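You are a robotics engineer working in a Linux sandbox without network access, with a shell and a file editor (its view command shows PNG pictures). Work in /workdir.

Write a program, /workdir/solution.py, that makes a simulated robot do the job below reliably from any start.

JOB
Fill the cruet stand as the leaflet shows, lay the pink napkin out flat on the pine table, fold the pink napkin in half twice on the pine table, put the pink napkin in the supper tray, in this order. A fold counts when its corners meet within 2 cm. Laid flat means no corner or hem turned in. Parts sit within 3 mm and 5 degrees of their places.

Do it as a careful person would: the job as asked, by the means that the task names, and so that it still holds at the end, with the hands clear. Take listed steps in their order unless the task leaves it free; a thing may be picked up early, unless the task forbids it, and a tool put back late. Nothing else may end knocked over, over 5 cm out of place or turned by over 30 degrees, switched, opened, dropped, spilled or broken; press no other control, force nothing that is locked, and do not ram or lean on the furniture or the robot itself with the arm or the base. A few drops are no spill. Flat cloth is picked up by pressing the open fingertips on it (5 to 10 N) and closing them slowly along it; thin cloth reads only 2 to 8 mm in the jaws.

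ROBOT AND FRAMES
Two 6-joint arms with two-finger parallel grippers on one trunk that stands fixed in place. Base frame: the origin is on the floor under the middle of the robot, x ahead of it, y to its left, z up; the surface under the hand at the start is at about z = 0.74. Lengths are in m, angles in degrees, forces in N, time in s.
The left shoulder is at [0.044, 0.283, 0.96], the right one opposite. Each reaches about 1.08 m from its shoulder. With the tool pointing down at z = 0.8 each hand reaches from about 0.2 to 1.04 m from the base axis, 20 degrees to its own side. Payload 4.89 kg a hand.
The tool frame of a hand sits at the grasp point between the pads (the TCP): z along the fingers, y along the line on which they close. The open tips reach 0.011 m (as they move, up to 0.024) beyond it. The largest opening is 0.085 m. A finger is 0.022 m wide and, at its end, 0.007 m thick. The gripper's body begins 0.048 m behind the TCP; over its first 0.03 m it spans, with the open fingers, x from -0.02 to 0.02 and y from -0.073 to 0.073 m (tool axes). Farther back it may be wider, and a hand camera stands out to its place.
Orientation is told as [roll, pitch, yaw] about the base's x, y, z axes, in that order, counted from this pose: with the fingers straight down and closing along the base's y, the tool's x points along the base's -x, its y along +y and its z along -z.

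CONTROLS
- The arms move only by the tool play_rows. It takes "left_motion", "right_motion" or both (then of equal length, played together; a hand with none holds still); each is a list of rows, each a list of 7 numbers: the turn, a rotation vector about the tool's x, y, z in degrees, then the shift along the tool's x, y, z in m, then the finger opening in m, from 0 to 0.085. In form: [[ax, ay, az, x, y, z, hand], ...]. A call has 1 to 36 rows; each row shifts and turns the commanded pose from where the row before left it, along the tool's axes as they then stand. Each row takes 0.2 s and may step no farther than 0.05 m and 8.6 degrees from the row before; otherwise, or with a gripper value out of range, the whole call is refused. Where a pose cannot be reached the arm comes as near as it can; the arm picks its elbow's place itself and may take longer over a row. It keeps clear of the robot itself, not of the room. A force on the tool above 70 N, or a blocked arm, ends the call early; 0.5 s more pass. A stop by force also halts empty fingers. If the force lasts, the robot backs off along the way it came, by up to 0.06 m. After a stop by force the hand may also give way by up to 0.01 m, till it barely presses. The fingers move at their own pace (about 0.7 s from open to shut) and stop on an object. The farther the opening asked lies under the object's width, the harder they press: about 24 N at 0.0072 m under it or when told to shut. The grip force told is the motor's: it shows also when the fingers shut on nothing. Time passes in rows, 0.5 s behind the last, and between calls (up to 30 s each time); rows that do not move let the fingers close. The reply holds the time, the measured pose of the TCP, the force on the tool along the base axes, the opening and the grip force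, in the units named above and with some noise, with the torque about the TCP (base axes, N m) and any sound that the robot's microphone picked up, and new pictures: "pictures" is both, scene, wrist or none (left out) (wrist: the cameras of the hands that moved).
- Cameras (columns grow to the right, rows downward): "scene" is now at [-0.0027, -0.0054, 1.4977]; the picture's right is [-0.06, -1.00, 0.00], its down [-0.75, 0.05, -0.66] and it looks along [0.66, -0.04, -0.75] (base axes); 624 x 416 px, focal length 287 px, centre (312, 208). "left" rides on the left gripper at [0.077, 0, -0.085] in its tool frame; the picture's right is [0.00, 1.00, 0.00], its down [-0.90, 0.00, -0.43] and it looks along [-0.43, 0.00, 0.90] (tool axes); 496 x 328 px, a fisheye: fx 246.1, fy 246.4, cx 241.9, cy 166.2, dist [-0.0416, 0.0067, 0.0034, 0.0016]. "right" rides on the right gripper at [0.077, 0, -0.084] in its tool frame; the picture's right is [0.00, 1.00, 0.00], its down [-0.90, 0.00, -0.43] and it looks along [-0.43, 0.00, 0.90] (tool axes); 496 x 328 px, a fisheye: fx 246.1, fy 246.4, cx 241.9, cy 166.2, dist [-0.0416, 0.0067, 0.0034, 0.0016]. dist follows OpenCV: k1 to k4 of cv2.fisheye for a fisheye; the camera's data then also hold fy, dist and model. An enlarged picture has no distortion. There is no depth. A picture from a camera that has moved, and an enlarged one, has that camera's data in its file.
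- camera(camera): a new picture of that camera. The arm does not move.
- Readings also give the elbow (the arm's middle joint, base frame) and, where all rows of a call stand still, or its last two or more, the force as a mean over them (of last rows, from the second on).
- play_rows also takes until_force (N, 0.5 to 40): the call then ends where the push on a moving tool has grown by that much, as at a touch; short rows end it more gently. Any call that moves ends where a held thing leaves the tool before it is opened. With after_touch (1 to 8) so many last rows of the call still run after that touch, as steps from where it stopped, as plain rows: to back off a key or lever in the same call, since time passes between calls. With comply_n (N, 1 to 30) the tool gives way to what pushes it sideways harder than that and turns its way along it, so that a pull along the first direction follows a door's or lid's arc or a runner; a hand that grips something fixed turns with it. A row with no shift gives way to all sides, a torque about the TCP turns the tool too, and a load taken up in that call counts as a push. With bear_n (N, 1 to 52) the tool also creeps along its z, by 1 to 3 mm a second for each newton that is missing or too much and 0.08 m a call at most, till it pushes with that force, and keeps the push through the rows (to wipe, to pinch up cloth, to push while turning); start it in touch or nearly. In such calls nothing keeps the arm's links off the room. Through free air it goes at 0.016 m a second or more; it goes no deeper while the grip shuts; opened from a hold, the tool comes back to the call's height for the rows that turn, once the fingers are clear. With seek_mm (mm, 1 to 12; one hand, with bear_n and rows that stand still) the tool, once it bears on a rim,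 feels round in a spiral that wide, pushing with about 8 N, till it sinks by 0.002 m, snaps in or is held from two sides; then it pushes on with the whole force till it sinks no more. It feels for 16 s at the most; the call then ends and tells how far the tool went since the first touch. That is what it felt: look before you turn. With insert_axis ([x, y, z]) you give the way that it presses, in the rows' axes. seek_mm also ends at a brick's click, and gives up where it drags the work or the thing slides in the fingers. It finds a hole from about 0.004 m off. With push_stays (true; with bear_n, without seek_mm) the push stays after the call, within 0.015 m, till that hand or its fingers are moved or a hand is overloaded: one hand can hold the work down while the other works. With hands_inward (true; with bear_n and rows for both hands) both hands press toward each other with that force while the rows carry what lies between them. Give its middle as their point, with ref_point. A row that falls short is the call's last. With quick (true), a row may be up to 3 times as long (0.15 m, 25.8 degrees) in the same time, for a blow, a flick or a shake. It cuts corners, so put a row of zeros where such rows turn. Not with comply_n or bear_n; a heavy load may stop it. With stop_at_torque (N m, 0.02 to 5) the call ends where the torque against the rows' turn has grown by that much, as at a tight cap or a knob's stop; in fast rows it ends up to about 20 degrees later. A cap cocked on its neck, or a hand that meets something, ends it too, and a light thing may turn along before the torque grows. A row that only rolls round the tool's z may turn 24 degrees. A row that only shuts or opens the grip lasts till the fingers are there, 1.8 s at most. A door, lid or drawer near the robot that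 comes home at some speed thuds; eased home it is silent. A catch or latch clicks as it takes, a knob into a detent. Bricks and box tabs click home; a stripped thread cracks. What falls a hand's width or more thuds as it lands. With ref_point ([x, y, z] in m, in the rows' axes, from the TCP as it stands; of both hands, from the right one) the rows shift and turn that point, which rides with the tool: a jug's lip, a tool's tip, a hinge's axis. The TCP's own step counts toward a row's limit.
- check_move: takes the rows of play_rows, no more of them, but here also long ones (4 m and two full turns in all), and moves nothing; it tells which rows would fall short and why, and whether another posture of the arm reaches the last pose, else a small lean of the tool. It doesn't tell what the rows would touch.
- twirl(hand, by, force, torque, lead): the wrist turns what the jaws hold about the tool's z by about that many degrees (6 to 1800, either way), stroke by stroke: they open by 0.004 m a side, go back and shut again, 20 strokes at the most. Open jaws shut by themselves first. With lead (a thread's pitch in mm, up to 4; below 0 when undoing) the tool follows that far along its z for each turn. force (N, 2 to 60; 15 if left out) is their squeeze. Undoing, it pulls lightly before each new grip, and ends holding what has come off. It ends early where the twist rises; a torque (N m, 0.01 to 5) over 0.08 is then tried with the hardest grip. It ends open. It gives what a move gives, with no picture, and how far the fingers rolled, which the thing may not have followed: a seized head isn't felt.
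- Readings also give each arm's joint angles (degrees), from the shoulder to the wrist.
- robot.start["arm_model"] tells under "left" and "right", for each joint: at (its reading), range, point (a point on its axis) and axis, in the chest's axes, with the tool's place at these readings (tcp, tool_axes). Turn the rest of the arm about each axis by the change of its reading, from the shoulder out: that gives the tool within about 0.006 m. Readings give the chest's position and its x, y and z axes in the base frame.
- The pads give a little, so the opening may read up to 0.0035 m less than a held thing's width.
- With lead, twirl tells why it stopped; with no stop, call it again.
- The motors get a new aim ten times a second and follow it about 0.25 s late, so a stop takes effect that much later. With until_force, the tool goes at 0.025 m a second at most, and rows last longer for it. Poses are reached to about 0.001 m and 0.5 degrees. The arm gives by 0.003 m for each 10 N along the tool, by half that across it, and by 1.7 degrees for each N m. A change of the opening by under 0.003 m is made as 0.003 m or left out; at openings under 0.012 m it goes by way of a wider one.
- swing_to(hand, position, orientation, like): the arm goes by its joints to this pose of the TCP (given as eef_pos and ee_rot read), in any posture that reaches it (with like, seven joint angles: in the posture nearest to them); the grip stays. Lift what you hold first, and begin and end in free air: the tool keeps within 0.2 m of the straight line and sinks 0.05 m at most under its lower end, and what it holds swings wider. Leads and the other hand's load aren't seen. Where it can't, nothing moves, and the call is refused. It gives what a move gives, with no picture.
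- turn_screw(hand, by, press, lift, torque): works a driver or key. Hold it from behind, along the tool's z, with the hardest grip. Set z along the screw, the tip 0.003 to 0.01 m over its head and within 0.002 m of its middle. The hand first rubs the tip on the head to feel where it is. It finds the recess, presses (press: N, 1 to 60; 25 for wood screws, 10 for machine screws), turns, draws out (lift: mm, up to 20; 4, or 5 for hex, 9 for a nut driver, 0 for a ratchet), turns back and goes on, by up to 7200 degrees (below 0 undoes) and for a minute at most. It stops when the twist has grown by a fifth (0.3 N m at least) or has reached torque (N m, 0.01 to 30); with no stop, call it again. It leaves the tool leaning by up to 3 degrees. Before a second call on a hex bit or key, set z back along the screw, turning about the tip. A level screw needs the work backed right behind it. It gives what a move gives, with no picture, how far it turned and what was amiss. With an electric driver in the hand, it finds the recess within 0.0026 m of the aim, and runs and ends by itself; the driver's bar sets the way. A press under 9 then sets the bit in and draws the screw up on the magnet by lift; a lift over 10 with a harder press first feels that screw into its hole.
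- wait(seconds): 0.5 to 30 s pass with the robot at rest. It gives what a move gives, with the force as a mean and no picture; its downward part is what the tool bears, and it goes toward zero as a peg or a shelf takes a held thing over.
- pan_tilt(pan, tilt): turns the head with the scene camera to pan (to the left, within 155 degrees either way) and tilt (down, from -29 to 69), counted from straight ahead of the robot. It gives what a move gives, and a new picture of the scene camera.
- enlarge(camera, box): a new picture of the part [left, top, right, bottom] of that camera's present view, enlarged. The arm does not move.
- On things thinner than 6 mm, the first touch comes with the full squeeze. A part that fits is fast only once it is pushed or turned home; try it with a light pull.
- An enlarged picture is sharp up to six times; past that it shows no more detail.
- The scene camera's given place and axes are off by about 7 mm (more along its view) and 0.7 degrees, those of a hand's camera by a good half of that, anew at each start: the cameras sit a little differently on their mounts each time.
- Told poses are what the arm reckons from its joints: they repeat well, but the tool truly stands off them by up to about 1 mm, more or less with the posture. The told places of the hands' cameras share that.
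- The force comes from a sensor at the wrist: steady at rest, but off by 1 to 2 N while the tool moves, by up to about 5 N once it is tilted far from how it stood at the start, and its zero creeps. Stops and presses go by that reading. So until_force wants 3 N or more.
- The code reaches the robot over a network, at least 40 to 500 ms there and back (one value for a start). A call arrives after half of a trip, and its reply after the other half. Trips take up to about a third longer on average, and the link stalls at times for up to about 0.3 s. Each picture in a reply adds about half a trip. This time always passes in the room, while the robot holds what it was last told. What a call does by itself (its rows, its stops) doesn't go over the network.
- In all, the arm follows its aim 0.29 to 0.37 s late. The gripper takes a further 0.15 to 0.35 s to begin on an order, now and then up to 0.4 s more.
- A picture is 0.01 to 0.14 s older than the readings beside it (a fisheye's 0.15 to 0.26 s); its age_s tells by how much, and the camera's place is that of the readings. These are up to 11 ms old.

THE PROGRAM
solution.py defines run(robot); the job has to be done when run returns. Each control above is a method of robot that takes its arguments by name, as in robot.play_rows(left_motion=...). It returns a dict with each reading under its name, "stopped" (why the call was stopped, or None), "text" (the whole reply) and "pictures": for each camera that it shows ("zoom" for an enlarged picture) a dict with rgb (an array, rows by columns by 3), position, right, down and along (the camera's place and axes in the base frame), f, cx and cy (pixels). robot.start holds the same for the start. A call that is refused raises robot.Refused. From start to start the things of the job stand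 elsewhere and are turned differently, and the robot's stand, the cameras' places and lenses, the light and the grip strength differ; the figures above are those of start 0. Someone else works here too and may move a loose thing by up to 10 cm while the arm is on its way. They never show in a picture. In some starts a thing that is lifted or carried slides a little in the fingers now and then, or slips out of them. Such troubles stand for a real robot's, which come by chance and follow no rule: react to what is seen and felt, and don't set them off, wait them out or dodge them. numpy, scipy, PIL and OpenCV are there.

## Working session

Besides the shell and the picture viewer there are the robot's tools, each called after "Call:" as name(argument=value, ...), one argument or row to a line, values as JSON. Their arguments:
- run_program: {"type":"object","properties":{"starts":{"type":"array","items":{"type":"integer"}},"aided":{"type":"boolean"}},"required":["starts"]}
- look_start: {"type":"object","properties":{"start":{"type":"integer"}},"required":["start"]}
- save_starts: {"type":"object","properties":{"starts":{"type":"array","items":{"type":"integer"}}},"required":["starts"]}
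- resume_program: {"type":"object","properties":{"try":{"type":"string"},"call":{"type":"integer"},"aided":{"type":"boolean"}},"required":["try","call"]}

Start 0 reads:
clock: 0.0
left_eef_pos: [0.5107, 0.2302, 1.0819]
left_ee_rot: [-0.1, 0.1, -0.1]
left_contact_force: [0.0, 0.0, 0.0]
left_moment: [0.0, 0.0, 0.0]
left_gripper_width: 0.0851
left_grip_force: 0.1
left_joint angles: [6.9, -2.3, 0.0, 101.1, 98.8, 89.9, 6.8]
left_elbow: [0.0431, 0.415, 1.385]
right_eef_pos: [0.6351, -0.225, 1.0178]
right_ee_rot: [0.0, 0.0, 0.0]
right_contact_force: [0.0, 0.0, 0.0]
right_moment: [0.0, 0.0, 0.0]
right_gripper_width: 0.0851
right_grip_force: 0.0
right_joint angles: [6.0, 15.8, 0.0, 90.3, 106.2, 90.0, 6.0]
right_elbow: [0.1749, -0.401, 1.369]
chest position: [-0.0003, -0.0001, 0.9602]
chest axes: [[1.0, 0.0, 0.0], [0.0, 1.0, 0.0], [0.0, 0.0, 1.0]]
head pan, tilt: [-3.7, 48.8]
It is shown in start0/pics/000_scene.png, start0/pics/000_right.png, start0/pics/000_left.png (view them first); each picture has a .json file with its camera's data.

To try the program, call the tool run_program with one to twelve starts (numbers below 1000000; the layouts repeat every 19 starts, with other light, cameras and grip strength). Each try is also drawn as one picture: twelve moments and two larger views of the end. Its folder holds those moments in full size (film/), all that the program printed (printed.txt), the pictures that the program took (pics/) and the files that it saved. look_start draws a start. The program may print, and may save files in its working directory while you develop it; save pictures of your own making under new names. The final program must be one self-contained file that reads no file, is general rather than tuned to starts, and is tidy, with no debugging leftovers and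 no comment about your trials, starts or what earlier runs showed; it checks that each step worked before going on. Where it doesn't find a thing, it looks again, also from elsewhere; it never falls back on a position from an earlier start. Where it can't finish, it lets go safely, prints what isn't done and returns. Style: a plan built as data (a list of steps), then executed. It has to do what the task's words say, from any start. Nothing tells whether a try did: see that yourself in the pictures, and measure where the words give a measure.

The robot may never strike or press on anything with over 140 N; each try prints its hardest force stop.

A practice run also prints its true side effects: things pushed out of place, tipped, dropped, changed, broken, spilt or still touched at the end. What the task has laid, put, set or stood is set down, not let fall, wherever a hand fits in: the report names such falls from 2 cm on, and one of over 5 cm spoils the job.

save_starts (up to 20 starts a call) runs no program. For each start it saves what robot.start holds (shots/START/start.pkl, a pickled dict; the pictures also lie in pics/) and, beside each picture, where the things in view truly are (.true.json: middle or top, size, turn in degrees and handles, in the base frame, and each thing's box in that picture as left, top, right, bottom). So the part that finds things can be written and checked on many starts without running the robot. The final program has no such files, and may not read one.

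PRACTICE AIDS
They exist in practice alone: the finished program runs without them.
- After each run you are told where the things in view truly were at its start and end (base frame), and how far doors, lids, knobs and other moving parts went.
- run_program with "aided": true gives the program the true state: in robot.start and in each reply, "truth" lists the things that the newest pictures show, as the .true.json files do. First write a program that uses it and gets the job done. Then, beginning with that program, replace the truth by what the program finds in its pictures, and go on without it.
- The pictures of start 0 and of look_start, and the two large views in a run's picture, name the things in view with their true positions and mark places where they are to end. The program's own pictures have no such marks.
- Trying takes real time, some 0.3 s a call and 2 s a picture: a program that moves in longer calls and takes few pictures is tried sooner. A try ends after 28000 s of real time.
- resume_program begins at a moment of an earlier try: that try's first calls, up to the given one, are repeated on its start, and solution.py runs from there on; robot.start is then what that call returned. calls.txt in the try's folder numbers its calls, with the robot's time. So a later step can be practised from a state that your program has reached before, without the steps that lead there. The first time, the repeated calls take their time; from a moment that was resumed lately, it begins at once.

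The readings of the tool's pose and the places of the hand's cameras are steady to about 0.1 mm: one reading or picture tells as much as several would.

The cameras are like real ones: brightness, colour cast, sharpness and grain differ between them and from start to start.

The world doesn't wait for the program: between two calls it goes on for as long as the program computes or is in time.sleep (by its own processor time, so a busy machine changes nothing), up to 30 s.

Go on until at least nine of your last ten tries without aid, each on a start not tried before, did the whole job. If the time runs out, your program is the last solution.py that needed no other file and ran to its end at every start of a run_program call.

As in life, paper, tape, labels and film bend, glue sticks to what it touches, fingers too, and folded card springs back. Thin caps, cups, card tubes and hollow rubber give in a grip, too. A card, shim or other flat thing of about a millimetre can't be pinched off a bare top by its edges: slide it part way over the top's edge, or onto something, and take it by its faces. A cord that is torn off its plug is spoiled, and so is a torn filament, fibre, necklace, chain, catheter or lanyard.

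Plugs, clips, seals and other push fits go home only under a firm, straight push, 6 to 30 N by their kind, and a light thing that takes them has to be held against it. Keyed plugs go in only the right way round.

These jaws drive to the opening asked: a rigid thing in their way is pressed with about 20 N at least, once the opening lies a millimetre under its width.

```bash
cd /workdir; ls -laR . | head -50; cat start0/pics/*.json; nproc; free -g; python3 --version
```

```text
.:
total 16
drwxr-xr-x  4 agent agent 4096 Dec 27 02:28 .
drwxr-xr-x 22 root  root  4096 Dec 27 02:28 ..
drwxr-xr-x  2 agent agent 4096 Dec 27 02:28 pics
drwxr-xr-x  3 agent agent 4096 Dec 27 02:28 start0

./pics:
total 8
drwxr-xr-x 2 agent agent 4096 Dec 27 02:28 .
drwxr-xr-x 4 agent agent 4096 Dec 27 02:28 ..

./start0:
total 12
drwxr-xr-x 3 agent agent 4096 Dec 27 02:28 .
drwxr-xr-x 4 agent agent 4096 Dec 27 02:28 ..
drwxr-xr-x 2 agent agent 4096 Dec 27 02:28 pics

./start0/pics:
total 900
drwxr-xr-x 2 agent agent   4096 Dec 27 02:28 .
drwxr-xr-x 3 agent agent   4096 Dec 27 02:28 ..
-rw-r--r-- 1 agent agent    273 Jan  1  1970 000_left.json
-rw-r--r-- 1 agent agent 264127 Jan  1  1970 000_left.png
-rw-r--r-- 1 agent agent    269 Jan  1  1970 000_right.json
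-rw-r--r-- 1 agent agent 217701 Jan  1  1970 000_right.png
-rw-r--r-- 1 agent agent    200 Jan  1  1970 000_scene.json
-rw-r--r-- 1 agent agent 411193 Jan  1  1970 000_scene.png
{"position": [0.4342, 0.2299, 1.1665], "right": [0.0014, 1.0, -0.0009], "down": [0.9032, -0.0009, 0.4291], "along": [0.4291, -0.0014, -0.9032], "f": 246.1, "cx": 241.9, "cy": 166.2, "fy": 246.4, "dist": [-0.0416, 0.0067, 0.0034, 0.0016], "model": "fisheye", "age_s": 0.203}{"position": [0.5587, -0.2243, 1.1027], "right": [-0.0003, 1.0, 0.0006], "down": [0.9025, 0.0, 0.4307], "along": [0.4307, 0.0007, -0.9025], "f": 246.1, "cx": 241.9, "cy": 166.2, "fy": 246.4, "dist": [-0.0416, 0.0067, 0.0034, 0.0016], "model": "fisheye", "age_s": 0.216}{"position": [-0.0027, -0.0054, 1.4977], "right": [-0.0639, -0.998, 0.0], "down": [-0.7507, 0.0481, -0.6589], "along": [0.6576, -0.0421, -0.7522], "f": 286.7, "cx": 312.0, "cy": 208.0, "age_s": 0.022}2
               total        used        free      shared  buff/cache   available
Mem:               3           0           3           0           0           3
Swap:              0           0           0
Python 3.13.15
```

View /workdir/start0/pics/000_scene.png

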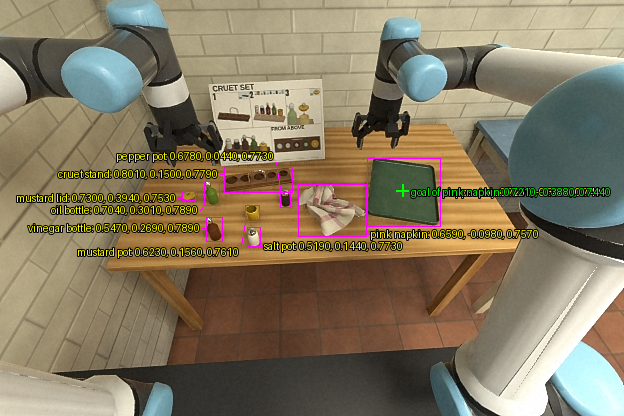

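View /workdir/start0/pics/000_right.png

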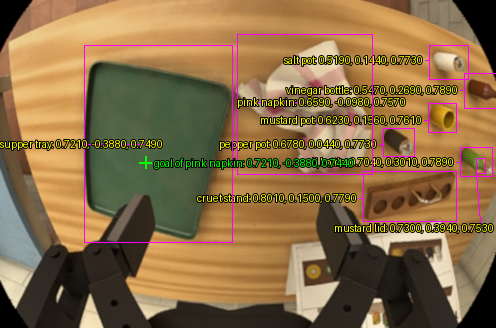

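View /workdir/start0/pics/000_left.png

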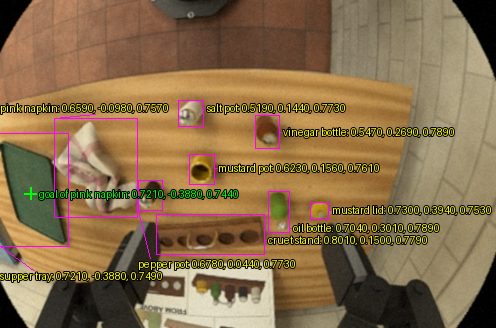

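Call:
save_starts(
  starts=[0,1,2,3,4,5,6,7,8,9,10,11,12,13,14,15,16,17,18],
)

```text
shots/0: start.pkl, pics/000_scene.true.json, pics/000_right.true.json, pics/000_left.true.json
shots/1: start.pkl, pics/000_scene.true.json, pics/000_right.true.json, pics/000_left.true.json
shots/2: start.pkl, pics/000_scene.true.json, pics/000_right.true.json, pics/000_left.true.json
shots/3: start.pkl, pics/000_scene.true.json, pics/000_right.true.json, pics/000_left.true.json
shots/4: start.pkl, pics/000_scene.true.json, pics/000_right.true.json, pics/000_left.true.json
shots/5: start.pkl, pics/000_scene.true.json, pics/000_right.true.json, pics/000_left.true.json
shots/6: start.pkl, pics/000_scene.true.json, pics/000_right.true.json, pics/000_left.true.json
shots/7: start.pkl, pics/000_scene.true.json, pics/000_right.true.json, pics/000_left.true.json
shots/8: start.pkl, pics/000_scene.true.json, pics/000_right.true.json, pics/000_left.true.json
shots/9: start.pkl, pics/000_scene.true.json, pics/000_right.true.json, pics/000_left.true.json
shots/10: start.pkl, pics/000_scene.true.json, pics/000_right.true.json, pics/000_left.true.json
shots/11: start.pkl, pics/000_scene.true.json, pics/000_right.true.json, pics/000_left.true.json
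shots/12: start.pkl, pics/000_scene.true.json, pics/000_right.true.json, pics/000_left.true.json
shots/13: start.pkl, pics/000_scene.true.json, pics/000_right.true.json, pics/000_left.true.json
shots/14: start.pkl, pics/000_scene.true.json, pics/000_right.true.json, pics/000_left.true.json
shots/15: start.pkl, pics/000_scene.true.json, pics/000_right.true.json, pics/000_left.true.json
shots/16: start.pkl, pics/000_scene.true.json, pics/000_right.true.json, pics/000_left.true.json
shots/17: start.pkl, pics/000_scene.true.json, pics/000_right.true.json, pics/000_left.true.json
shots/18: start.pkl, pics/000_scene.true.json, pics/000_right.true.json, pics/000_left.true.json
```

```bash
cd /workdir; ls -R shots | head -40; cat shots/0/pics/*scene.true.json; python3 -c "import cv2, scipy, numpy; print(cv2.__version__, scipy.__version__, numpy.__version__)"; pip list 2>/dev/null
```

```text
shots:
0
1
10
11
12
13
14
15
16
17
18
2
3
4
5
6
7
8
9

shots/0:
pics
start.pkl

shots/0/pics:
000_left.json
000_left.png
000_left.true.json
000_right.json
000_right.png
000_right.true.json
000_scene.json
000_scene.png
000_scene.true.json

shots/1:
pics
start.pkl

{"time_s": 0.0, "things": [{"name": "cruet stand", "centre": [0.801, 0.15, 0.779], "size": [0.25, 0.072, 0.078], "yaw": 98.0, "tilt": 0, "foot_top_z": [0.74, 0.818], "box": [224, 167, 292, 192]}, {"name": "salt pot", "centre": [0.519, 0.144, 0.773], "size": [0.032, 0.032, 0.067], "yaw": 45.0, "tilt": 0, "foot_top_z": [0.74, 0.807], "box": [247, 227, 260, 246]}, {"name": "pepper pot", "centre": [0.678, 0.044, 0.773], "size": [0.032, 0.032, 0.067], "yaw": 111.0, "tilt": 0, "foot_top_z": [0.74, 0.807], "box": [280, 189, 290, 207]}, {"name": "vinegar bottle", "centre": [0.547, 0.269, 0.789], "size": [0.036, 0.036, 0.098], "yaw": -36.0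, "tilt": 0, "foot_top_z": [0.74, 0.838], "box": [206, 217, 222, 241]}, {"name": "oil bottle", "centre": [0.704, 0.301, 0.789], "size": [0.036, 0.036, 0.098], "yaw": 66.0, "tilt": 0, "foot_top_z": [0.74, 0.838], "box": [204, 181, 219, 205]}, {"name": "mustard pot", "centre": [0.623, 0.156, 0.761], "size": [0.04, 0.04, 0.042], "yaw": -88.0, "tilt": 0, "foot_top_z": [0.74, 0.782], "box": [245, 205, 259, 221]}, {"name": "mustard lid", "centre": [0.73, 0.394, 0.753], "size": [0.042, 0.042, 0.026], "yaw": -131.0, "tilt": 0, "foot_top_z": [0.74, 0.766], "box": [182, 191, 195, 200]}, {"name": "pink napkin", "centre": [0.659, -0.098, 0.757], "corners": [[0.529, -0.084, 0.741], [0.615, -0.23, 0.741], [0.736, -0.123, 0.77], [0.7, -0.003, 0.744]], "top_z": 0.797, "own_corners": [[0.669, 0.0, 0.741], [0.736, -0.101, 0.741], [0.603, -0.222, 0.741], [0.529, -0.084, 0.741]], "lies_open": 0.27, "box": [298, 184, 366, 236]}, {"name": "pine table", "top": [0.8, -0.07, 0.74], "size": [1.28, 0.68], "yaw": -90.0}, {"name": "supper tray", "top": [0.721, -0.388, 0.744], "size": [0.234, 0.294], "yaw": -106.0}, {"name": "supper tray", "centre": [0.721, -0.388, 0.749], "size": [0.24, 0.3, 0.018], "yaw": -106.0, "tilt": 0, "foot_top_z": [0.74, 0.758], "box": [367, 158, 440, 226]}]}4.12.0 1.16.1 2.3.5
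```

```bash
cd /workdir; mkdir -p tmp; cat > tmp/mont.py <<'E'
import cv2, numpy as np, sys
ims=[cv2.imread(f'shots/{i}/pics/000_scene.png') for i in range(19)]
for k in range(0,19,6):
    s=ims[k:k+6]
    while len(s)<6: s.append(np.zeros_like(ims[0]))
    cv2.imwrite(f'tmp/m{k}.png',np.vstack([np.hstack(s[0:2]),np.hstack(s[2:4]),np.hstack(s[4:6])]))
E
python3 tmp/mont.py
python3 - <<'E'
import pickle, json
s=pickle.load(open('shots/0/start.pkl','rb'))
for k,v in s.items():
    if k!='pictures': print(k, v)
for i in range(19):
    t=json.load(open(f'shots/{i}/pics/000_scene.true.json'))
    print('---',i)
    for th in t['things']:
        th.pop('box',None); th.pop('tilt',None)
        print('  ',th.pop('name'),json.dumps(th,separators=(',',':')))
E
```

```text
stopped None
text clock: 0.0
left_eef_pos: [0.5107, 0.2302, 1.0819]
left_ee_rot: [-0.1, 0.1, -0.1]
left_contact_force: [0.0, 0.0, 0.0]
left_moment: [0.0, 0.0, 0.0]
left_gripper_width: 0.0851
left_grip_force: 0.1
left_joint angles: [6.9, -2.3, 0.0, 101.1, 98.8, 89.9, 6.8]
left_elbow: [0.0431, 0.415, 1.385]
right_eef_pos: [0.6351, -0.225, 1.0178]
right_ee_rot: [0.0, 0.0, 0.0]
right_contact_force: [0.0, 0.0, 0.0]
right_moment: [0.0, 0.0, 0.0]
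right_gripper_width: 0.0851
right_grip_force: 0.0
right_joint angles: [6.0, 15.8, 0.0, 90.3, 106.2, 90.0, 6.0]
right_elbow: [0.1749, -0.401, 1.369]
chest position: [-0.0003, -0.0001, 0.9602]
chest axes: [[1.0, 0.0, 0.0], [0.0, 1.0, 0.0], [0.0, 0.0, 1.0]]
head pan, tilt: [-3.7, 48.8]
clock 0.0
left_eef_pos [0.5107, 0.2302, 1.0819]
left_ee_rot [-0.1, 0.1, -0.1]
left_contact_force [0.0, 0.0, 0.0]
left_moment [0.0, 0.0, 0.0]
left_gripper_width 0.0851
left_grip_force 0.1
left_joint angles [6.9, -2.3, 0.0, 101.1, 98.8, 89.9, 6.8]
left_elbow [0.0431, 0.415, 1.385]
right_eef_pos [0.6351, -0.225, 1.0178]
right_ee_rot [0.0, 0.0, 0.0]
right_contact_force [0.0, 0.0, 0.0]
right_moment [0.0, 0.0, 0.0]
right_gripper_width 0.0851
right_grip_force 0.0
right_joint angles [6.0, 15.8, 0.0, 90.3, 106.2, 90.0, 6.0]
right_elbow [0.1749, -0.401, 1.369]
chest position [-0.0003, -0.0001, 0.9602]
chest axes [[1.0, 0.0, 0.0], [0.0, 1.0, 0.0], [0.0, 0.0, 1.0]]
head pan, tilt [-3.7, 48.8]
arm_model {'left': {'at': [6.88, -2.25, 0.0, 101.13, 98.77, 89.91, 6.79], 'range': [[-170.0, 170.0], [-95.0, 112.0], [0.0, 0.0], [2.0, 164.0], [-66.0, 273.0], [-170.0, 170.0], [-175.0, 175.0]], 'point': [[0.06, 0.42, 0.0], [0.0435, 0.283, 0.0], [0.0435, 0.283, 0.0], [0.0426, 0.415, 0.4247], [0.4271, 0.3687, 0.3642], [0.4119, 0.2426, 0.3642], [0.511, 0.2305, 0.264]], 'axis': [[0.0, 0.0, -1.0], [0.1198, 0.9928, 0.0], [0.0, 0.0, 0.0], [0.1198, 0.9928, 0.0], [-0.1198, -0.9928, 0.0], [0.9928, -0.1198, -0.0018], [0.002, 0.0013, 1.0]], 'slides': [False, False, False, False, False, False, False], 'tcp': [0.5107, 0.2303, 0.122], 'tool_axes': [[-1.0, 0.0015, 0.002], [0.0015, 1.0, -0.0013], [-0.002, -0.0013, -1.0]]}, 'right': {'at': [5.97, 15.82, 0.0, 90.35, 106.16, 89.99, 5.96], 'range': [[-170.0, 170.0], [-95.0, 112.0], [0.0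, 0.0], [2.0, 164.0], [-66.0, 273.0], [-170.0, 170.0], [-175.0, 175.0]], 'point': [[0.06, -0.42, 0.0], [0.0457, -0.2827, 0.0], [0.0457, -0.2827, 0.0], [0.1745, -0.401, 0.4089], [0.549, -0.3619, 0.2997], [0.5358, -0.2356, 0.2997], [0.6352, -0.2251, 0.1997]], 'axis': [[0.0, 0.0, 1.0], [-0.1039, 0.9946, 0.0], [0.0, 0.0, 0.0], [-0.1039, 0.9946, 0.0], [0.1039, -0.9946, 0.0], [-0.9946, -0.1039, 0.0002], [-0.0002, 0.0001, -1.0]], 'slides': [False, False, False, False, False, False, False], 'tcp': [0.6352, -0.2251, 0.0577], 'tool_axes': [[-1.0, 0.0, 0.0002], [0.0, 1.0, 0.0001], [-0.0002, 0.0001, -1.0]]}}
--- 0
   cruet stand {"centre":[0.801,0.15,0.779],"size":[0.25,0.072,0.078],"yaw":98.0,"foot_top_z":[0.74,0.818]}
   salt pot {"centre":[0.519,0.144,0.773],"size":[0.032,0.032,0.067],"yaw":45.0,"foot_top_z":[0.74,0.807]}
   pepper pot {"centre":[0.678,0.044,0.773],"size":[0.032,0.032,0.067],"yaw":111.0,"foot_top_z":[0.74,0.807]}
   vinegar bottle {"centre":[0.547,0.269,0.789],"size":[0.036,0.036,0.098],"yaw":-36.0,"foot_top_z":[0.74,0.838]}
   oil bottle {"centre":[0.704,0.301,0.789],"size":[0.036,0.036,0.098],"yaw":66.0,"foot_top_z":[0.74,0.838]}
   mustard pot {"centre":[0.623,0.156,0.761],"size":[0.04,0.04,0.042],"yaw":-88.0,"foot_top_z":[0.74,0.782]}
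   mustard lid {"centre":[0.73,0.394,0.753],"size":[0.042,0.042,0.026],"yaw":-131.0,"foot_top_z":[0.74,0.766]}
   pink napkin {"centre":[0.659,-0.098,0.757],"corners":[[0.529,-0.084,0.741],[0.615,-0.23,0.741],[0.736,-0.123,0.77],[0.7,-0.003,0.744]],"top_z":0.797,"own_corners":[[0.669,0.0,0.741],[0.736,-0.101,0.741],[0.603,-0.222,0.741],[0.529,-0.084,0.741]],"lies_open":0.27}
   pine table {"top":[0.8,-0.07,0.74],"size":[1.28,0.68],"yaw":-90.0}
   supper tray {"top":[0.721,-0.388,0.744],"size":[0.234,0.294],"yaw":-106.0}
   supper tray {"centre":[0.721,-0.388,0.749],"size":[0.24,0.3,0.018],"yaw":-106.0,"foot_top_z":[0.74,0.758]}
--- 1
   cruet stand {"centre":[0.809,0.396,0.779],"size":[0.25,0.072,0.078],"yaw":-73.0,"foot_top_z":[0.74,0.818]}
   salt pot {"centre":[0.82,0.2,0.773],"size":[0.032,0.032,0.067],"yaw":-47.0,"foot_top_z":[0.74,0.807]}
   pepper pot {"centre":[0.661,0.102,0.773],"size":[0.032,0.032,0.067],"yaw":53.0,"foot_top_z":[0.74,0.807]}
   vinegar bottle {"centre":[0.523,0.191,0.789],"size":[0.036,0.036,0.098],"yaw":-33.0,"foot_top_z":[0.74,0.838]}
   oil bottle {"centre":[0.55,0.1,0.789],"size":[0.036,0.036,0.098],"yaw":84.0,"foot_top_z":[0.74,0.838]}
   mustard pot {"centre":[0.515,0.275,0.761],"size":[0.04,0.04,0.042],"yaw":-31.0,"foot_top_z":[0.74,0.782]}
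   mustard lid {"centre":[0.729,0.181,0.753],"size":[0.042,0.042,0.026],"yaw":-131.0,"foot_top_z":[0.74,0.766]}
   pink napkin {"centre":[0.683,-0.03,0.759],"corners":[[0.548,-0.072,0.741],[0.67,-0.162,0.751],[0.762,-0.025,0.774],[0.717,0.074,0.741]],"top_z":0.798,"own_corners":[[0.666,0.043,0.741],[0.752,-0.042,0.741],[0.634,-0.139,0.741],[0.548,-0.072,0.741]],"lies_open":0.26}
   pine table {"top":[0.8,-0.02,0.74],"size":[1.28,0.68],"yaw":-90.0}
   supper tray {"top":[0.634,-0.378,0.744],"size":[0.234,0.294],"yaw":-89.0}
   supper tray {"centre":[0.634,-0.378,0.749],"size":[0.24,0.3,0.018],"yaw":-89.0,"foot_top_z":[0.74,0.758]}
--- 2
   cruet stand {"centre":[0.713,0.416,0.779],"size":[0.25,0.072,0.078],"yaw":89.0,"foot_top_z":[0.74,0.818]}
   salt pot {"centre":[0.601,0.253,0.773],"size":[0.032,0.032,0.067],"yaw":-48.0,"foot_top_z":[0.74,0.807]}
   pepper pot {"centre":[0.54,0.557,0.773],"size":[0.032,0.032,0.067],"yaw":-32.0,"foot_top_z":[0.74,0.807]}
   vinegar bottle {"centre":[0.464,0.532,0.789],"size":[0.036,0.036,0.098],"yaw":-45.0,"foot_top_z":[0.74,0.838]}
   oil bottle {"centre":[0.411,0.429,0.789],"size":[0.036,0.036,0.098],"yaw":-55.0,"foot_top_z":[0.74,0.838]}
   mustard pot {"centre":[0.421,0.288,0.761],"size":[0.04,0.04,0.042],"yaw":2.0,"foot_top_z":[0.74,0.782]}
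   mustard lid {"centre":[0.605,0.428,0.753],"size":[0.042,0.042,0.026],"yaw":-136.0,"foot_top_z":[0.74,0.766]}
   pink napkin {"centre":[0.521,0.106,0.76],"corners":[[0.403,0.149,0.741],[0.447,-0.001,0.741],[0.576,0.041,0.758],[0.594,0.172,0.763]],"top_z":0.806,"own_corners":[[0.561,0.167,0.741],[0.575,0.04,0.743],[0.431,0.024,0.741],[0.403,0.149,0.741]],"lies_open":0.25}
   pine table {"top":[0.7,0.08,0.74],"size":[1.28,0.68],"yaw":-90.0}
   supper tray {"top":[0.681,-0.297,0.744],"size":[0.234,0.294],"yaw":-73.0}
   supper tray {"centre":[0.681,-0.297,0.749],"size":[0.24,0.3,0.018],"yaw":-73.0,"foot_top_z":[0.74,0.758]}
--- 3
   cruet stand {"centre":[0.678,0.243,0.779],"size":[0.25,0.072,0.078],"yaw":-39.0,"foot_top_z":[0.74,0.818]}
   salt pot {"centre":[0.854,0.368,0.773],"size":[0.032,0.032,0.067],"yaw":-83.0,"foot_top_z":[0.74,0.807]}
   pepper pot {"centre":[0.689,0.415,0.773],"size":[0.032,0.032,0.067],"yaw":114.0,"foot_top_z":[0.74,0.807]}
   vinegar bottle {"centre":[0.779,0.458,0.789],"size":[0.036,0.036,0.098],"yaw":138.0,"foot_top_z":[0.74,0.838]}
   oil bottle {"centre":[0.543,0.388,0.789],"size":[0.036,0.036,0.098],"yaw":-88.0,"foot_top_z":[0.74,0.838]}
   mustard pot {"centre":[0.509,0.248,0.761],"size":[0.04,0.04,0.042],"yaw":-17.0,"foot_top_z":[0.74,0.782]}
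   mustard lid {"centre":[0.605,0.483,0.753],"size":[0.042,0.042,0.026],"yaw":15.0,"foot_top_z":[0.74,0.766]}
   pink napkin {"centre":[0.675,-0.011,0.758],"corners":[[0.54,-0.018,0.741],[0.652,-0.142,0.741],[0.754,-0.035,0.744],[0.705,0.09,0.741]],"top_z":0.806,"own_corners":[[0.689,0.09,0.741],[0.753,-0.003,0.741],[0.625,-0.128,0.741],[0.542,-0.003,0.741]],"lies_open":0.27}
   pine table {"top":[0.8,0.03,0.74],"size":[1.28,0.68],"yaw":-90.0}
   supper tray {"top":[0.765,-0.349,0.744],"size":[0.234,0.294],"yaw":-72.0}
   supper tray {"centre":[0.765,-0.349,0.749],"size":[0.24,0.3,0.018],"yaw":-72.0,"foot_top_z":[0.74,0.758]}
--- 4
   cruet stand {"centre":[0.784,0.389,0.779],"size":[0.25,0.072,0.078],"yaw":-109.0,"foot_top_z":[0.74,0.818]}
   salt pot {"centre":[0.591,0.169,0.773],"size":[0.032,0.032,0.067],"yaw":-102.0,"foot_top_z":[0.74,0.807]}
   pepper pot {"centre":[0.583,0.302,0.773],"size":[0.032,0.032,0.067],"yaw":34.0,"foot_top_z":[0.74,0.807]}
   vinegar bottle {"centre":[0.543,0.388,0.789],"size":[0.036,0.036,0.098],"yaw":-69.0,"foot_top_z":[0.74,0.838]}
   oil bottle {"centre":[0.605,0.377,0.789],"size":[0.036,0.036,0.098],"yaw":178.0,"foot_top_z":[0.74,0.838]}
   mustard pot {"centre":[0.623,0.569,0.761],"size":[0.04,0.04,0.042],"yaw":112.0,"foot_top_z":[0.74,0.782]}
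   mustard lid {"centre":[0.455,0.445,0.753],"size":[0.042,0.042,0.026],"yaw":-162.0,"foot_top_z":[0.74,0.766]}
   pink napkin {"centre":[0.556,0.035,0.76],"corners":[[0.423,0.09,0.741],[0.481,-0.059,0.741],[0.63,-0.001,0.774],[0.649,0.106,0.741]],"top_z":0.807,"own_corners":[[0.59,0.12,0.741],[0.626,0.009,0.741],[0.524,-0.072,0.741],[0.423,0.09,0.741]],"lies_open":0.3}
   pine table {"top":[0.75,0.03,0.74],"size":[1.28,0.68],"yaw":-90.0}
   supper tray {"top":[0.707,-0.247,0.744],"size":[0.234,0.294],"yaw":-99.0}
   supper tray {"centre":[0.707,-0.247,0.749],"size":[0.24,0.3,0.018],"yaw":-99.0,"foot_top_z":[0.74,0.758]}
--- 5
   cruet stand {"centre":[0.718,0.204,0.779],"size":[0.25,0.072,0.078],"yaw":-103.0,"foot_top_z":[0.74,0.818]}
   salt pot {"centre":[0.527,0.038,0.773],"size":[0.032,0.032,0.067],"yaw":-116.0,"foot_top_z":[0.74,0.807]}
   pepper pot {"centre":[0.402,0.215,0.773],"size":[0.032,0.032,0.067],"yaw":-14.0,"foot_top_z":[0.74,0.807]}
   vinegar bottle {"centre":[0.544,0.417,0.789],"size":[0.036,0.036,0.098],"yaw":176.0,"foot_top_z":[0.74,0.838]}
   oil bottle {"centre":[0.737,0.413,0.789],"size":[0.036,0.036,0.098],"yaw":-83.0,"foot_top_z":[0.74,0.838]}
   mustard pot {"centre":[0.599,0.203,0.761],"size":[0.04,0.04,0.042],"yaw":-162.0,"foot_top_z":[0.74,0.782]}
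   mustard lid {"centre":[0.48,0.256,0.753],"size":[0.042,0.042,0.026],"yaw":9.0,"foot_top_z":[0.74,0.766]}
   pink napkin {"centre":[0.533,-0.117,0.757],"corners":[[0.393,-0.103,0.741],[0.494,-0.248,0.744],[0.612,-0.141,0.768],[0.608,-0.036,0.741]],"top_z":0.802,"own_corners":[[0.555,-0.04,0.741],[0.612,-0.12,0.741],[0.481,-0.241,0.741],[0.393,-0.103,0.741]],"lies_open":0.28}
   pine table {"top":[0.7,-0.07,0.74],"size":[1.28,0.68],"yaw":-90.0}
   supper tray {"top":[0.573,-0.448,0.744],"size":[0.234,0.294],"yaw":-95.0}
   supper tray {"centre":[0.573,-0.448,0.749],"size":[0.24,0.3,0.018],"yaw":-95.0,"foot_top_z":[0.74,0.758]}
--- 6
   cruet stand {"centre":[0.635,0.605,0.779],"size":[0.25,0.072,0.078],"yaw":-177.0,"foot_top_z":[0.74,0.818]}
   salt pot {"centre":[0.622,0.341,0.773],"size":[0.032,0.032,0.067],"yaw":23.0,"foot_top_z":[0.74,0.807]}
   pepper pot {"centre":[0.533,0.337,0.773],"size":[0.032,0.032,0.067],"yaw":-124.0,"foot_top_z":[0.74,0.807]}
   vinegar bottle {"centre":[0.748,0.352,0.789],"size":[0.036,0.036,0.098],"yaw":-137.0,"foot_top_z":[0.74,0.838]}
   oil bottle {"centre":[0.49,0.405,0.789],"size":[0.036,0.036,0.098],"yaw":-150.0,"foot_top_z":[0.74,0.838]}
   mustard pot {"centre":[0.595,0.198,0.761],"size":[0.04,0.04,0.042],"yaw":-23.0,"foot_top_z":[0.74,0.782]}
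   mustard lid {"centre":[0.804,0.514,0.753],"size":[0.042,0.042,0.026],"yaw":21.0,"foot_top_z":[0.74,0.766]}
   pink napkin {"centre":[0.563,0.046,0.757],"corners":[[0.421,0.07,0.741],[0.539,-0.085,0.748],[0.637,0.01,0.755],[0.627,0.133,0.741]],"top_z":0.8,"own_corners":[[0.566,0.133,0.741],[0.643,0.051,0.741],[0.529,-0.07,0.741],[0.421,0.07,0.741]],"lies_open":0.31}
   pine table {"top":[0.75,0.08,0.74],"size":[1.28,0.68],"yaw":-90.0}
   supper tray {"top":[0.627,-0.288,0.744],"size":[0.234,0.294],"yaw":-67.0}
   supper tray {"centre":[0.627,-0.288,0.749],"size":[0.24,0.3,0.018],"yaw":-67.0,"foot_top_z":[0.74,0.758]}
--- 7
   cruet stand {"centre":[0.867,0.292,0.779],"size":[0.25,0.072,0.078],"yaw":-78.0,"foot_top_z":[0.74,0.818]}
   salt pot {"centre":[0.699,0.424,0.773],"size":[0.032,0.032,0.067],"yaw":141.0,"foot_top_z":[0.74,0.807]}
   pepper pot {"centre":[0.724,0.284,0.773],"size":[0.032,0.032,0.067],"yaw":6.0,"foot_top_z":[0.74,0.807]}
   vinegar bottle {"centre":[0.842,0.018,0.789],"size":[0.036,0.036,0.098],"yaw":-110.0,"foot_top_z":[0.74,0.838]}
   oil bottle {"centre":[0.575,0.426,0.789],"size":[0.036,0.036,0.098],"yaw":169.0,"foot_top_z":[0.74,0.838]}
   mustard pot {"centre":[0.753,0.109,0.761],"size":[0.04,0.04,0.042],"yaw":17.0,"foot_top_z":[0.74,0.782]}
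   mustard lid {"centre":[0.591,0.304,0.753],"size":[0.042,0.042,0.026],"yaw":75.0,"foot_top_z":[0.74,0.766]}
   pink napkin {"centre":[0.721,-0.087,0.758],"corners":[[0.583,-0.063,0.741],[0.697,-0.214,0.743],[0.797,-0.116,0.771],[0.785,-0.004,0.742]],"top_z":0.801,"own_corners":[[0.741,0.001,0.741],[0.802,-0.091,0.741],[0.671,-0.199,0.741],[0.583,-0.063,0.741]],"lies_open":0.28}
   pine table {"top":[0.85,-0.07,0.74],"size":[1.28,0.68],"yaw":-90.0}
   supper tray {"top":[0.787,-0.4,0.744],"size":[0.234,0.294],"yaw":-89.0}
   supper tray {"centre":[0.787,-0.4,0.749],"size":[0.24,0.3,0.018],"yaw":-89.0,"foot_top_z":[0.74,0.758]}
--- 8
   cruet stand {"centre":[0.857,0.245,0.779],"size":[0.25,0.072,0.078],"yaw":88.0,"foot_top_z":[0.74,0.818]}
   salt pot {"centre":[0.755,0.301,0.773],"size":[0.032,0.032,0.067],"yaw":-58.0,"foot_top_z":[0.74,0.807]}
   pepper pot {"centre":[0.673,0.173,0.773],"size":[0.032,0.032,0.067],"yaw":31.0,"foot_top_z":[0.74,0.807]}
   vinegar bottle {"centre":[0.612,0.318,0.789],"size":[0.036,0.036,0.098],"yaw":-97.0,"foot_top_z":[0.74,0.838]}
   oil bottle {"centre":[0.652,0.05,0.789],"size":[0.036,0.036,0.098],"yaw":93.0,"foot_top_z":[0.74,0.838]}
   mustard pot {"centre":[0.534,0.359,0.761],"size":[0.04,0.04,0.042],"yaw":156.0,"foot_top_z":[0.74,0.782]}
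   mustard lid {"centre":[0.884,0.067,0.753],"size":[0.042,0.042,0.026],"yaw":44.0,"foot_top_z":[0.74,0.766]}
   pink napkin {"centre":[0.667,-0.105,0.76],"corners":[[0.544,-0.1,0.741],[0.638,-0.22,0.741],[0.739,-0.109,0.741],[0.713,-0.015,0.744]],"top_z":0.804,"own_corners":[[0.669,-0.018,0.741],[0.739,-0.109,0.741],[0.617,-0.198,0.741],[0.544,-0.1,0.741]],"lies_open":0.24}
   pine table {"top":[0.8,-0.07,0.74],"size":[1.28,0.68],"yaw":-90.0}
   supper tray {"top":[0.732,-0.38,0.744],"size":[0.234,0.294],"yaw":-107.0}
   supper tray {"centre":[0.732,-0.38,0.749],"size":[0.24,0.3,0.018],"yaw":-107.0,"foot_top_z":[0.74,0.758]}
--- 9
   cruet stand {"centre":[0.822,0.24,0.779],"size":[0.25,0.072,0.078],"yaw":71.0,"foot_top_z":[0.74,0.818]}
   salt pot {"centre":[0.599,0.257,0.773],"size":[0.032,0.032,0.067],"yaw":-67.0,"foot_top_z":[0.74,0.807]}
   pepper pot {"centre":[0.619,0.36,0.773],"size":[0.032,0.032,0.067],"yaw":115.0,"foot_top_z":[0.74,0.807]}
   vinegar bottle {"centre":[0.683,0.481,0.789],"size":[0.036,0.036,0.098],"yaw":-63.0,"foot_top_z":[0.74,0.838]}
   oil bottle {"centre":[0.626,0.076,0.789],"size":[0.036,0.036,0.098],"yaw":74.0,"foot_top_z":[0.74,0.838]}
   mustard pot {"centre":[0.614,0.437,0.761],"size":[0.04,0.04,0.042],"yaw":-121.0,"foot_top_z":[0.74,0.782]}
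   mustard lid {"centre":[0.504,0.373,0.753],"size":[0.042,0.042,0.026],"yaw":-22.0,"foot_top_z":[0.74,0.766]}
   pink napkin {"centre":[0.692,-0.046,0.758],"corners":[[0.554,-0.06,0.741],[0.683,-0.175,0.741],[0.769,-0.056,0.768],[0.683,0.055,0.744]],"top_z":0.802,"own_corners":[[0.682,0.04,0.741],[0.766,-0.027,0.741],[0.656,-0.159,0.741],[0.554,-0.06,0.741]],"lies_open":0.27}
   pine table {"top":[0.8,-0.02,0.74],"size":[1.28,0.68],"yaw":-90.0}
   supper tray {"top":[0.772,-0.305,0.744],"size":[0.234,0.294],"yaw":-81.0}
   supper tray {"centre":[0.772,-0.305,0.749],"size":[0.24,0.3,0.018],"yaw":-81.0,"foot_top_z":[0.74,0.758]}
--- 10
   cruet stand {"centre":[0.786,0.172,0.779],"size":[0.25,0.072,0.078],"yaw":-93.0,"foot_top_z":[0.74,0.818]}
   salt pot {"centre":[0.529,0.266,0.773],"size":[0.032,0.032,0.067],"yaw":67.0,"foot_top_z":[0.74,0.807]}
   pepper pot {"centre":[0.682,0.272,0.773],"size":[0.032,0.032,0.067],"yaw":39.0,"foot_top_z":[0.74,0.807]}
   vinegar bottle {"centre":[0.487,0.14,0.789],"size":[0.036,0.036,0.098],"yaw":-157.0,"foot_top_z":[0.74,0.838]}
   oil bottle {"centre":[0.584,0.035,0.789],"size":[0.036,0.036,0.098],"yaw":106.0,"foot_top_z":[0.74,0.838]}
   mustard pot {"centre":[0.519,0.354,0.761],"size":[0.04,0.04,0.042],"yaw":-43.0,"foot_top_z":[0.74,0.782]}
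   mustard lid {"centre":[0.499,0.064,0.753],"size":[0.042,0.042,0.026],"yaw":-114.0,"foot_top_z":[0.74,0.766]}
   pink napkin {"centre":[0.618,-0.11,0.759],"corners":[[0.512,-0.198,0.741],[0.681,-0.168,0.776],[0.721,-0.066,0.741],[0.518,-0.013,0.741]],"top_z":0.806,"own_corners":[[0.664,-0.044,0.741],[0.677,-0.149,0.741],[0.505,-0.168,0.741],[0.518,-0.013,0.741]],"lies_open":0.29}
   pine table {"top":[0.75,-0.07,0.74],"size":[1.28,0.68],"yaw":-90.0}
   supper tray {"top":[0.736,-0.369,0.744],"size":[0.234,0.294],"yaw":-69.0}
   cruet leaflet {"centre":[0.985,0.164,0.873],"size":[0.42,0.193,0.265],"yaw":-91.0,"foot_top_z":[0.74,1.005]}
   supper tray {"centre":[0.736,-0.369,0.749],"size":[0.24,0.3,0.018],"yaw":-69.0,"foot_top_z":[0.74,0.758]}
--- 11
   cruet stand {"centre":[0.73,0.506,0.779],"size":[0.25,0.072,0.078],"yaw":11.0,"foot_top_z":[0.74,0.818]}
   salt pot {"centre":[0.561,0.293,0.773],"size":[0.032,0.032,0.067],"yaw":1.0,"foot_top_z":[0.74,0.807]}
   pepper pot {"centre":[0.511,0.41,0.773],"size":[0.032,0.032,0.067],"yaw":-54.0,"foot_top_z":[0.74,0.807]}
   vinegar bottle {"centre":[0.501,0.172,0.789],"size":[0.036,0.036,0.098],"yaw":53.0,"foot_top_z":[0.74,0.838]}
   oil bottle {"centre":[0.502,0.473,0.789],"size":[0.036,0.036,0.098],"yaw":-106.0,"foot_top_z":[0.74,0.838]}
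   mustard pot {"centre":[0.772,0.365,0.761],"size":[0.04,0.04,0.042],"yaw":79.0,"foot_top_z":[0.74,0.782]}
   mustard lid {"centre":[0.595,0.13,0.753],"size":[0.042,0.042,0.026],"yaw":17.0,"foot_top_z":[0.74,0.766]}
   pink napkin {"centre":[0.678,0.022,0.758],"corners":[[0.538,0.028,0.741],[0.636,-0.089,0.744],[0.753,0.006,0.756],[0.719,0.119,0.749]],"top_z":0.8,"own_corners":[[0.676,0.105,0.741],[0.752,0.014,0.741],[0.7,-0.103,0.741],[0.538,0.028,0.741]],"lies_open":0.29}
   pine table {"top":[0.8,0.03,0.74],"size":[1.28,0.68],"yaw":-90.0}
   supper tray {"top":[0.69,-0.359,0.744],"size":[0.234,0.294],"yaw":-109.0}
--- 12
   cruet stand {"centre":[0.866,0.33,0.779],"size":[0.25,0.072,0.078],"yaw":-87.0,"foot_top_z":[0.74,0.818]}
   salt pot {"centre":[0.518,0.385,0.773],"size":[0.032,0.032,0.067],"yaw":47.0,"foot_top_z":[0.74,0.807]}
   pepper pot {"centre":[0.494,0.29,0.773],"size":[0.032,0.032,0.067],"yaw":113.0,"foot_top_z":[0.74,0.807]}
   vinegar bottle {"centre":[0.644,0.221,0.789],"size":[0.036,0.036,0.098],"yaw":23.0,"foot_top_z":[0.74,0.838]}
   oil bottle {"centre":[0.587,0.585,0.789],"size":[0.036,0.036,0.098],"yaw":160.0,"foot_top_z":[0.74,0.838]}
   mustard pot {"centre":[0.767,0.505,0.761],"size":[0.04,0.04,0.042],"yaw":52.0,"foot_top_z":[0.74,0.782]}
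   mustard lid {"centre":[0.724,0.338,0.753],"size":[0.042,0.042,0.026],"yaw":99.0,"foot_top_z":[0.74,0.766]}
   pink napkin {"centre":[0.632,0.04,0.757],"corners":[[0.51,0.079,0.741],[0.566,-0.069,0.755],[0.721,0.04,0.751],[0.682,0.124,0.751]],"top_z":0.801,"own_corners":[[0.674,0.115,0.741],[0.702,0.001,0.741],[0.546,-0.039,0.741],[0.516,0.092,0.743]],"lies_open":0.26}
   pine table {"top":[0.8,0.08,0.74],"size":[1.28,0.68],"yaw":-90.0}
   supper tray {"top":[0.64,-0.259,0.744],"size":[0.234,0.294],"yaw":-90.0}
   supper tray {"centre":[0.64,-0.259,0.749],"size":[0.24,0.3,0.018],"yaw":-90.0,"foot_top_z":[0.74,0.758]}
   cruet leaflet {"centre":[1.036,0.263,0.873],"size":[0.42,0.193,0.265],"yaw":-93.0,"foot_top_z":[0.74,1.005]}
--- 13
   cruet stand {"centre":[0.74,0.368,0.779],"size":[0.25,0.072,0.078],"yaw":32.0,"foot_top_z":[0.74,0.818]}
   salt pot {"centre":[0.658,0.21,0.773],"size":[0.032,0.032,0.067],"yaw":-3.0,"foot_top_z":[0.74,0.807]}
   pepper pot {"centre":[0.473,0.244,0.773],"size":[0.032,0.032,0.067],"yaw":-36.0,"foot_top_z":[0.74,0.807]}
   vinegar bottle {"centre":[0.572,0.472,0.789],"size":[0.036,0.036,0.098],"yaw":-13.0,"foot_top_z":[0.74,0.838]}
   oil bottle {"centre":[0.463,0.382,0.789],"size":[0.036,0.036,0.098],"yaw":-51.0,"foot_top_z":[0.74,0.838]}
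   mustard pot {"centre":[0.466,0.123,0.761],"size":[0.04,0.04,0.042],"yaw":125.0,"foot_top_z":[0.74,0.782]}
   mustard lid {"centre":[0.572,0.126,0.753],"size":[0.042,0.042,0.026],"yaw":80.0,"foot_top_z":[0.74,0.766]}
   pink napkin {"centre":[0.629,-0.057,0.759],"corners":[[0.495,-0.06,0.749],[0.607,-0.172,0.741],[0.705,-0.077,0.768],[0.677,0.033,0.741]],"top_z":0.799,"own_corners":[[0.625,0.011,0.746],[0.701,-0.057,0.741],[0.617,-0.174,0.741],[0.5,-0.049,0.741]],"lies_open":0.27}
   pine table {"top":[0.75,-0.07,0.74],"size":[1.28,0.68],"yaw":-90.0}
   supper tray {"top":[0.714,-0.387,0.744],"size":[0.234,0.294],"yaw":-94.0}
   supper tray {"centre":[0.714,-0.387,0.749],"size":[0.24,0.3,0.018],"yaw":-94.0,"foot_top_z":[0.74,0.758]}
   cruet leaflet {"centre":[0.904,0.001,0.873],"size":[0.42,0.193,0.265],"yaw":-78.0,"foot_top_z":[0.74,1.005]}
--- 14
   cruet stand {"centre":[0.832,0.41,0.779],"size":[0.25,0.072,0.078],"yaw":-97.0,"foot_top_z":[0.74,0.818]}
   salt pot {"centre":[0.576,0.492,0.773],"size":[0.032,0.032,0.067],"yaw":70.0,"foot_top_z":[0.74,0.807]}
   pepper pot {"centre":[0.611,0.146,0.773],"size":[0.032,0.032,0.067],"yaw":166.0,"foot_top_z":[0.74,0.807]}
   vinegar bottle {"centre":[0.679,0.576,0.789],"size":[0.036,0.036,0.098],"yaw":-28.0,"foot_top_z":[0.74,0.838]}
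   oil bottle {"centre":[0.641,0.448,0.789],"size":[0.036,0.036,0.098],"yaw":-58.0,"foot_top_z":[0.74,0.838]}
   mustard pot {"centre":[0.675,0.352,0.761],"size":[0.04,0.04,0.042],"yaw":-14.0,"foot_top_z":[0.74,0.782]}
   mustard lid {"centre":[0.679,0.232,0.753],"size":[0.042,0.042,0.026],"yaw":19.0,"foot_top_z":[0.74,0.766]}
   pink napkin {"centre":[0.682,-0.047,0.756],"corners":[[0.554,-0.008,0.741],[0.658,-0.172,0.741],[0.756,-0.07,0.741],[0.747,0.035,0.744]],"top_z":0.795,"own_corners":[[0.701,0.04,0.741],[0.745,-0.08,0.741],[0.645,-0.164,0.741],[0.554,-0.008,0.741]],"lies_open":0.28}
   pine table {"top":[0.8,0.03,0.74],"size":[1.28,0.68],"yaw":-90.0}
   supper tray {"top":[0.741,-0.358,0.744],"size":[0.234,0.294],"yaw":-108.0}
   supper tray {"centre":[0.741,-0.358,0.749],"size":[0.24,0.3,0.018],"yaw":-108.0,"foot_top_z":[0.74,0.758]}
   cruet leaflet {"centre":[1.014,0.192,0.873],"size":[0.42,0.193,0.265],"yaw":-86.0,"foot_top_z":[0.74,1.005]}
--- 15
   cruet stand {"centre":[0.847,0.229,0.779],"size":[0.25,0.072,0.078],"yaw":65.0,"foot_top_z":[0.74,0.818]}
   salt pot {"centre":[0.74,0.415,0.773],"size":[0.032,0.032,0.067],"yaw":-68.0,"foot_top_z":[0.74,0.807]}
   pepper pot {"centre":[0.721,0.084,0.773],"size":[0.032,0.032,0.067],"yaw":-103.0,"foot_top_z":[0.74,0.807]}
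   vinegar bottle {"centre":[0.62,0.276,0.789],"size":[0.036,0.036,0.098],"yaw":34.0,"foot_top_z":[0.74,0.838]}
   oil bottle {"centre":[0.807,-0.034,0.789],"size":[0.036,0.036,0.098],"yaw":109.0,"foot_top_z":[0.74,0.838]}
   mustard pot {"centre":[0.592,0.101,0.761],"size":[0.04,0.04,0.042],"yaw":79.0,"foot_top_z":[0.74,0.782]}
   mustard lid {"centre":[0.547,0.252,0.753],"size":[0.042,0.042,0.026],"yaw":69.0,"foot_top_z":[0.74,0.766]}
   pink napkin {"centre":[0.69,-0.058,0.758],"corners":[[0.545,-0.027,0.742],[0.655,-0.202,0.747],[0.784,-0.055,0.776],[0.752,0.04,0.741]],"top_z":0.802,"own_corners":[[0.693,0.03,0.741],[0.741,-0.095,0.741],[0.635,-0.18,0.741],[0.545,-0.027,0.742]],"lies_open":0.36}
   pine table {"top":[0.85,-0.07,0.74],"size":[1.28,0.68],"yaw":-90.0}
   supper tray {"top":[0.792,-0.404,0.744],"size":[0.234,0.294],"yaw":-110.0}
   supper tray {"centre":[0.792,-0.404,0.749],"size":[0.24,0.3,0.018],"yaw":-110.0,"foot_top_z":[0.74,0.758]}
--- 16
   cruet stand {"centre":[0.623,0.09,0.779],"size":[0.25,0.072,0.078],"yaw":20.0,"foot_top_z":[0.74,0.818]}
   salt pot {"centre":[0.541,0.223,0.773],"size":[0.032,0.032,0.067],"yaw":-83.0,"foot_top_z":[0.74,0.807]}
   pepper pot {"centre":[0.655,0.423,0.773],"size":[0.032,0.032,0.067],"yaw":66.0,"foot_top_z":[0.74,0.807]}
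   vinegar bottle {"centre":[0.692,0.357,0.789],"size":[0.036,0.036,0.098],"yaw":32.0,"foot_top_z":[0.74,0.838]}
   oil bottle {"centre":[0.66,0.26,0.789],"size":[0.036,0.036,0.098],"yaw":32.0,"foot_top_z":[0.74,0.838]}
   mustard pot {"centre":[0.844,0.389,0.761],"size":[0.04,0.04,0.042],"yaw":80.0,"foot_top_z":[0.74,0.782]}
   mustard lid {"centre":[0.828,0.189,0.753],"size":[0.042,0.042,0.026],"yaw":-5.0,"foot_top_z":[0.74,0.766]}
   pink napkin {"centre":[0.647,-0.103,0.758],"corners":[[0.511,-0.124,0.741],[0.652,-0.227,0.741],[0.721,-0.117,0.771],[0.688,-0.002,0.741]],"top_z":0.802,"own_corners":[[0.632,-0.026,0.741],[0.72,-0.087,0.741],[0.625,-0.215,0.741],[0.511,-0.124,0.741]],"lies_open":0.26}
   pine table {"top":[0.75,-0.07,0.74],"size":[1.28,0.68],"yaw":-90.0}
   supper tray {"top":[0.749,-0.44,0.744],"size":[0.234,0.294],"yaw":-110.0}
   supper tray {"centre":[0.749,-0.44,0.749],"size":[0.24,0.3,0.018],"yaw":-110.0,"foot_top_z":[0.74,0.758]}
   cruet leaflet {"centre":[0.989,0.117,0.873],"size":[0.42,0.193,0.265],"yaw":-94.0,"foot_top_z":[0.74,1.005]}
--- 17
   cruet stand {"centre":[0.754,0.204,0.779],"size":[0.25,0.072,0.078],"yaw":78.0,"foot_top_z":[0.74,0.818]}
   salt pot {"centre":[0.53,0.459,0.773],"size":[0.032,0.032,0.067],"yaw":-42.0,"foot_top_z":[0.74,0.807]}
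   pepper pot {"centre":[0.639,0.284,0.773],"size":[0.032,0.032,0.067],"yaw":-81.0,"foot_top_z":[0.74,0.807]}
   vinegar bottle {"centre":[0.536,0.204,0.789],"size":[0.036,0.036,0.098],"yaw":-84.0,"foot_top_z":[0.74,0.838]}
   oil bottle {"centre":[0.534,0.377,0.789],"size":[0.036,0.036,0.098],"yaw":-144.0,"foot_top_z":[0.74,0.838]}
   mustard pot {"centre":[0.45,0.233,0.761],"size":[0.04,0.04,0.042],"yaw":-104.0,"foot_top_z":[0.74,0.782]}
   mustard lid {"centre":[0.788,0.406,0.753],"size":[0.042,0.042,0.026],"yaw":5.0,"foot_top_z":[0.74,0.766]}
   pink napkin {"centre":[0.576,-0.026,0.759],"corners":[[0.445,0.018,0.741],[0.524,-0.151,0.741],[0.659,-0.052,0.763],[0.64,0.072,0.747]],"top_z":0.806,"own_corners":[[0.611,0.08,0.741],[0.649,-0.048,0.741],[0.505,-0.126,0.741],[0.445,0.018,0.741]],"lies_open":0.3}
   pine table {"top":[0.75,0.03,0.74],"size":[1.28,0.68],"yaw":-90.0}
   supper tray {"top":[0.664,-0.344,0.744],"size":[0.234,0.294],"yaw":-89.0}
   supper tray {"centre":[0.664,-0.344,0.749],"size":[0.24,0.3,0.018],"yaw":-89.0,"foot_top_z":[0.74,0.758]}
   cruet leaflet {"centre":[0.98,0.266,0.873],"size":[0.42,0.193,0.265],"yaw":-94.0,"foot_top_z":[0.74,1.005]}
--- 18
   cruet stand {"centre":[0.808,0.457,0.779],"size":[0.25,0.072,0.078],"yaw":102.0,"foot_top_z":[0.74,0.818]}
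   salt pot {"centre":[0.701,0.538,0.773],"size":[0.032,0.032,0.067],"yaw":-94.0,"foot_top_z":[0.74,0.807]}
   pepper pot {"centre":[0.917,0.312,0.773],"size":[0.032,0.032,0.067],"yaw":61.0,"foot_top_z":[0.74,0.807]}
   vinegar bottle {"centre":[0.749,0.208,0.789],"size":[0.036,0.036,0.098],"yaw":133.0,"foot_top_z":[0.74,0.838]}
   oil bottle {"centre":[0.544,0.444,0.789],"size":[0.036,0.036,0.098],"yaw":173.0,"foot_top_z":[0.74,0.838]}
   mustard pot {"centre":[0.62,0.491,0.761],"size":[0.04,0.04,0.042],"yaw":141.0,"foot_top_z":[0.74,0.782]}
   mustard lid {"centre":[0.659,0.393,0.753],"size":[0.042,0.042,0.026],"yaw":117.0,"foot_top_z":[0.74,0.766]}
   pink napkin {"centre":[0.75,-0.007,0.758],"corners":[[0.615,0.026,0.742],[0.689,-0.133,0.742],[0.833,-0.038,0.742],[0.812,0.075,0.764]],"top_z":0.799,"own_corners":[[0.78,0.066,0.741],[0.82,-0.047,0.741],[0.669,-0.109,0.741],[0.615,0.026,0.742]],"lies_open":0.29}
   pine table {"top":[0.85,0.03,0.74],"size":[1.28,0.68],"yaw":-90.0}
   supper tray {"top":[0.854,-0.25,0.744],"size":[0.234,0.294],"yaw":-67.0}
```

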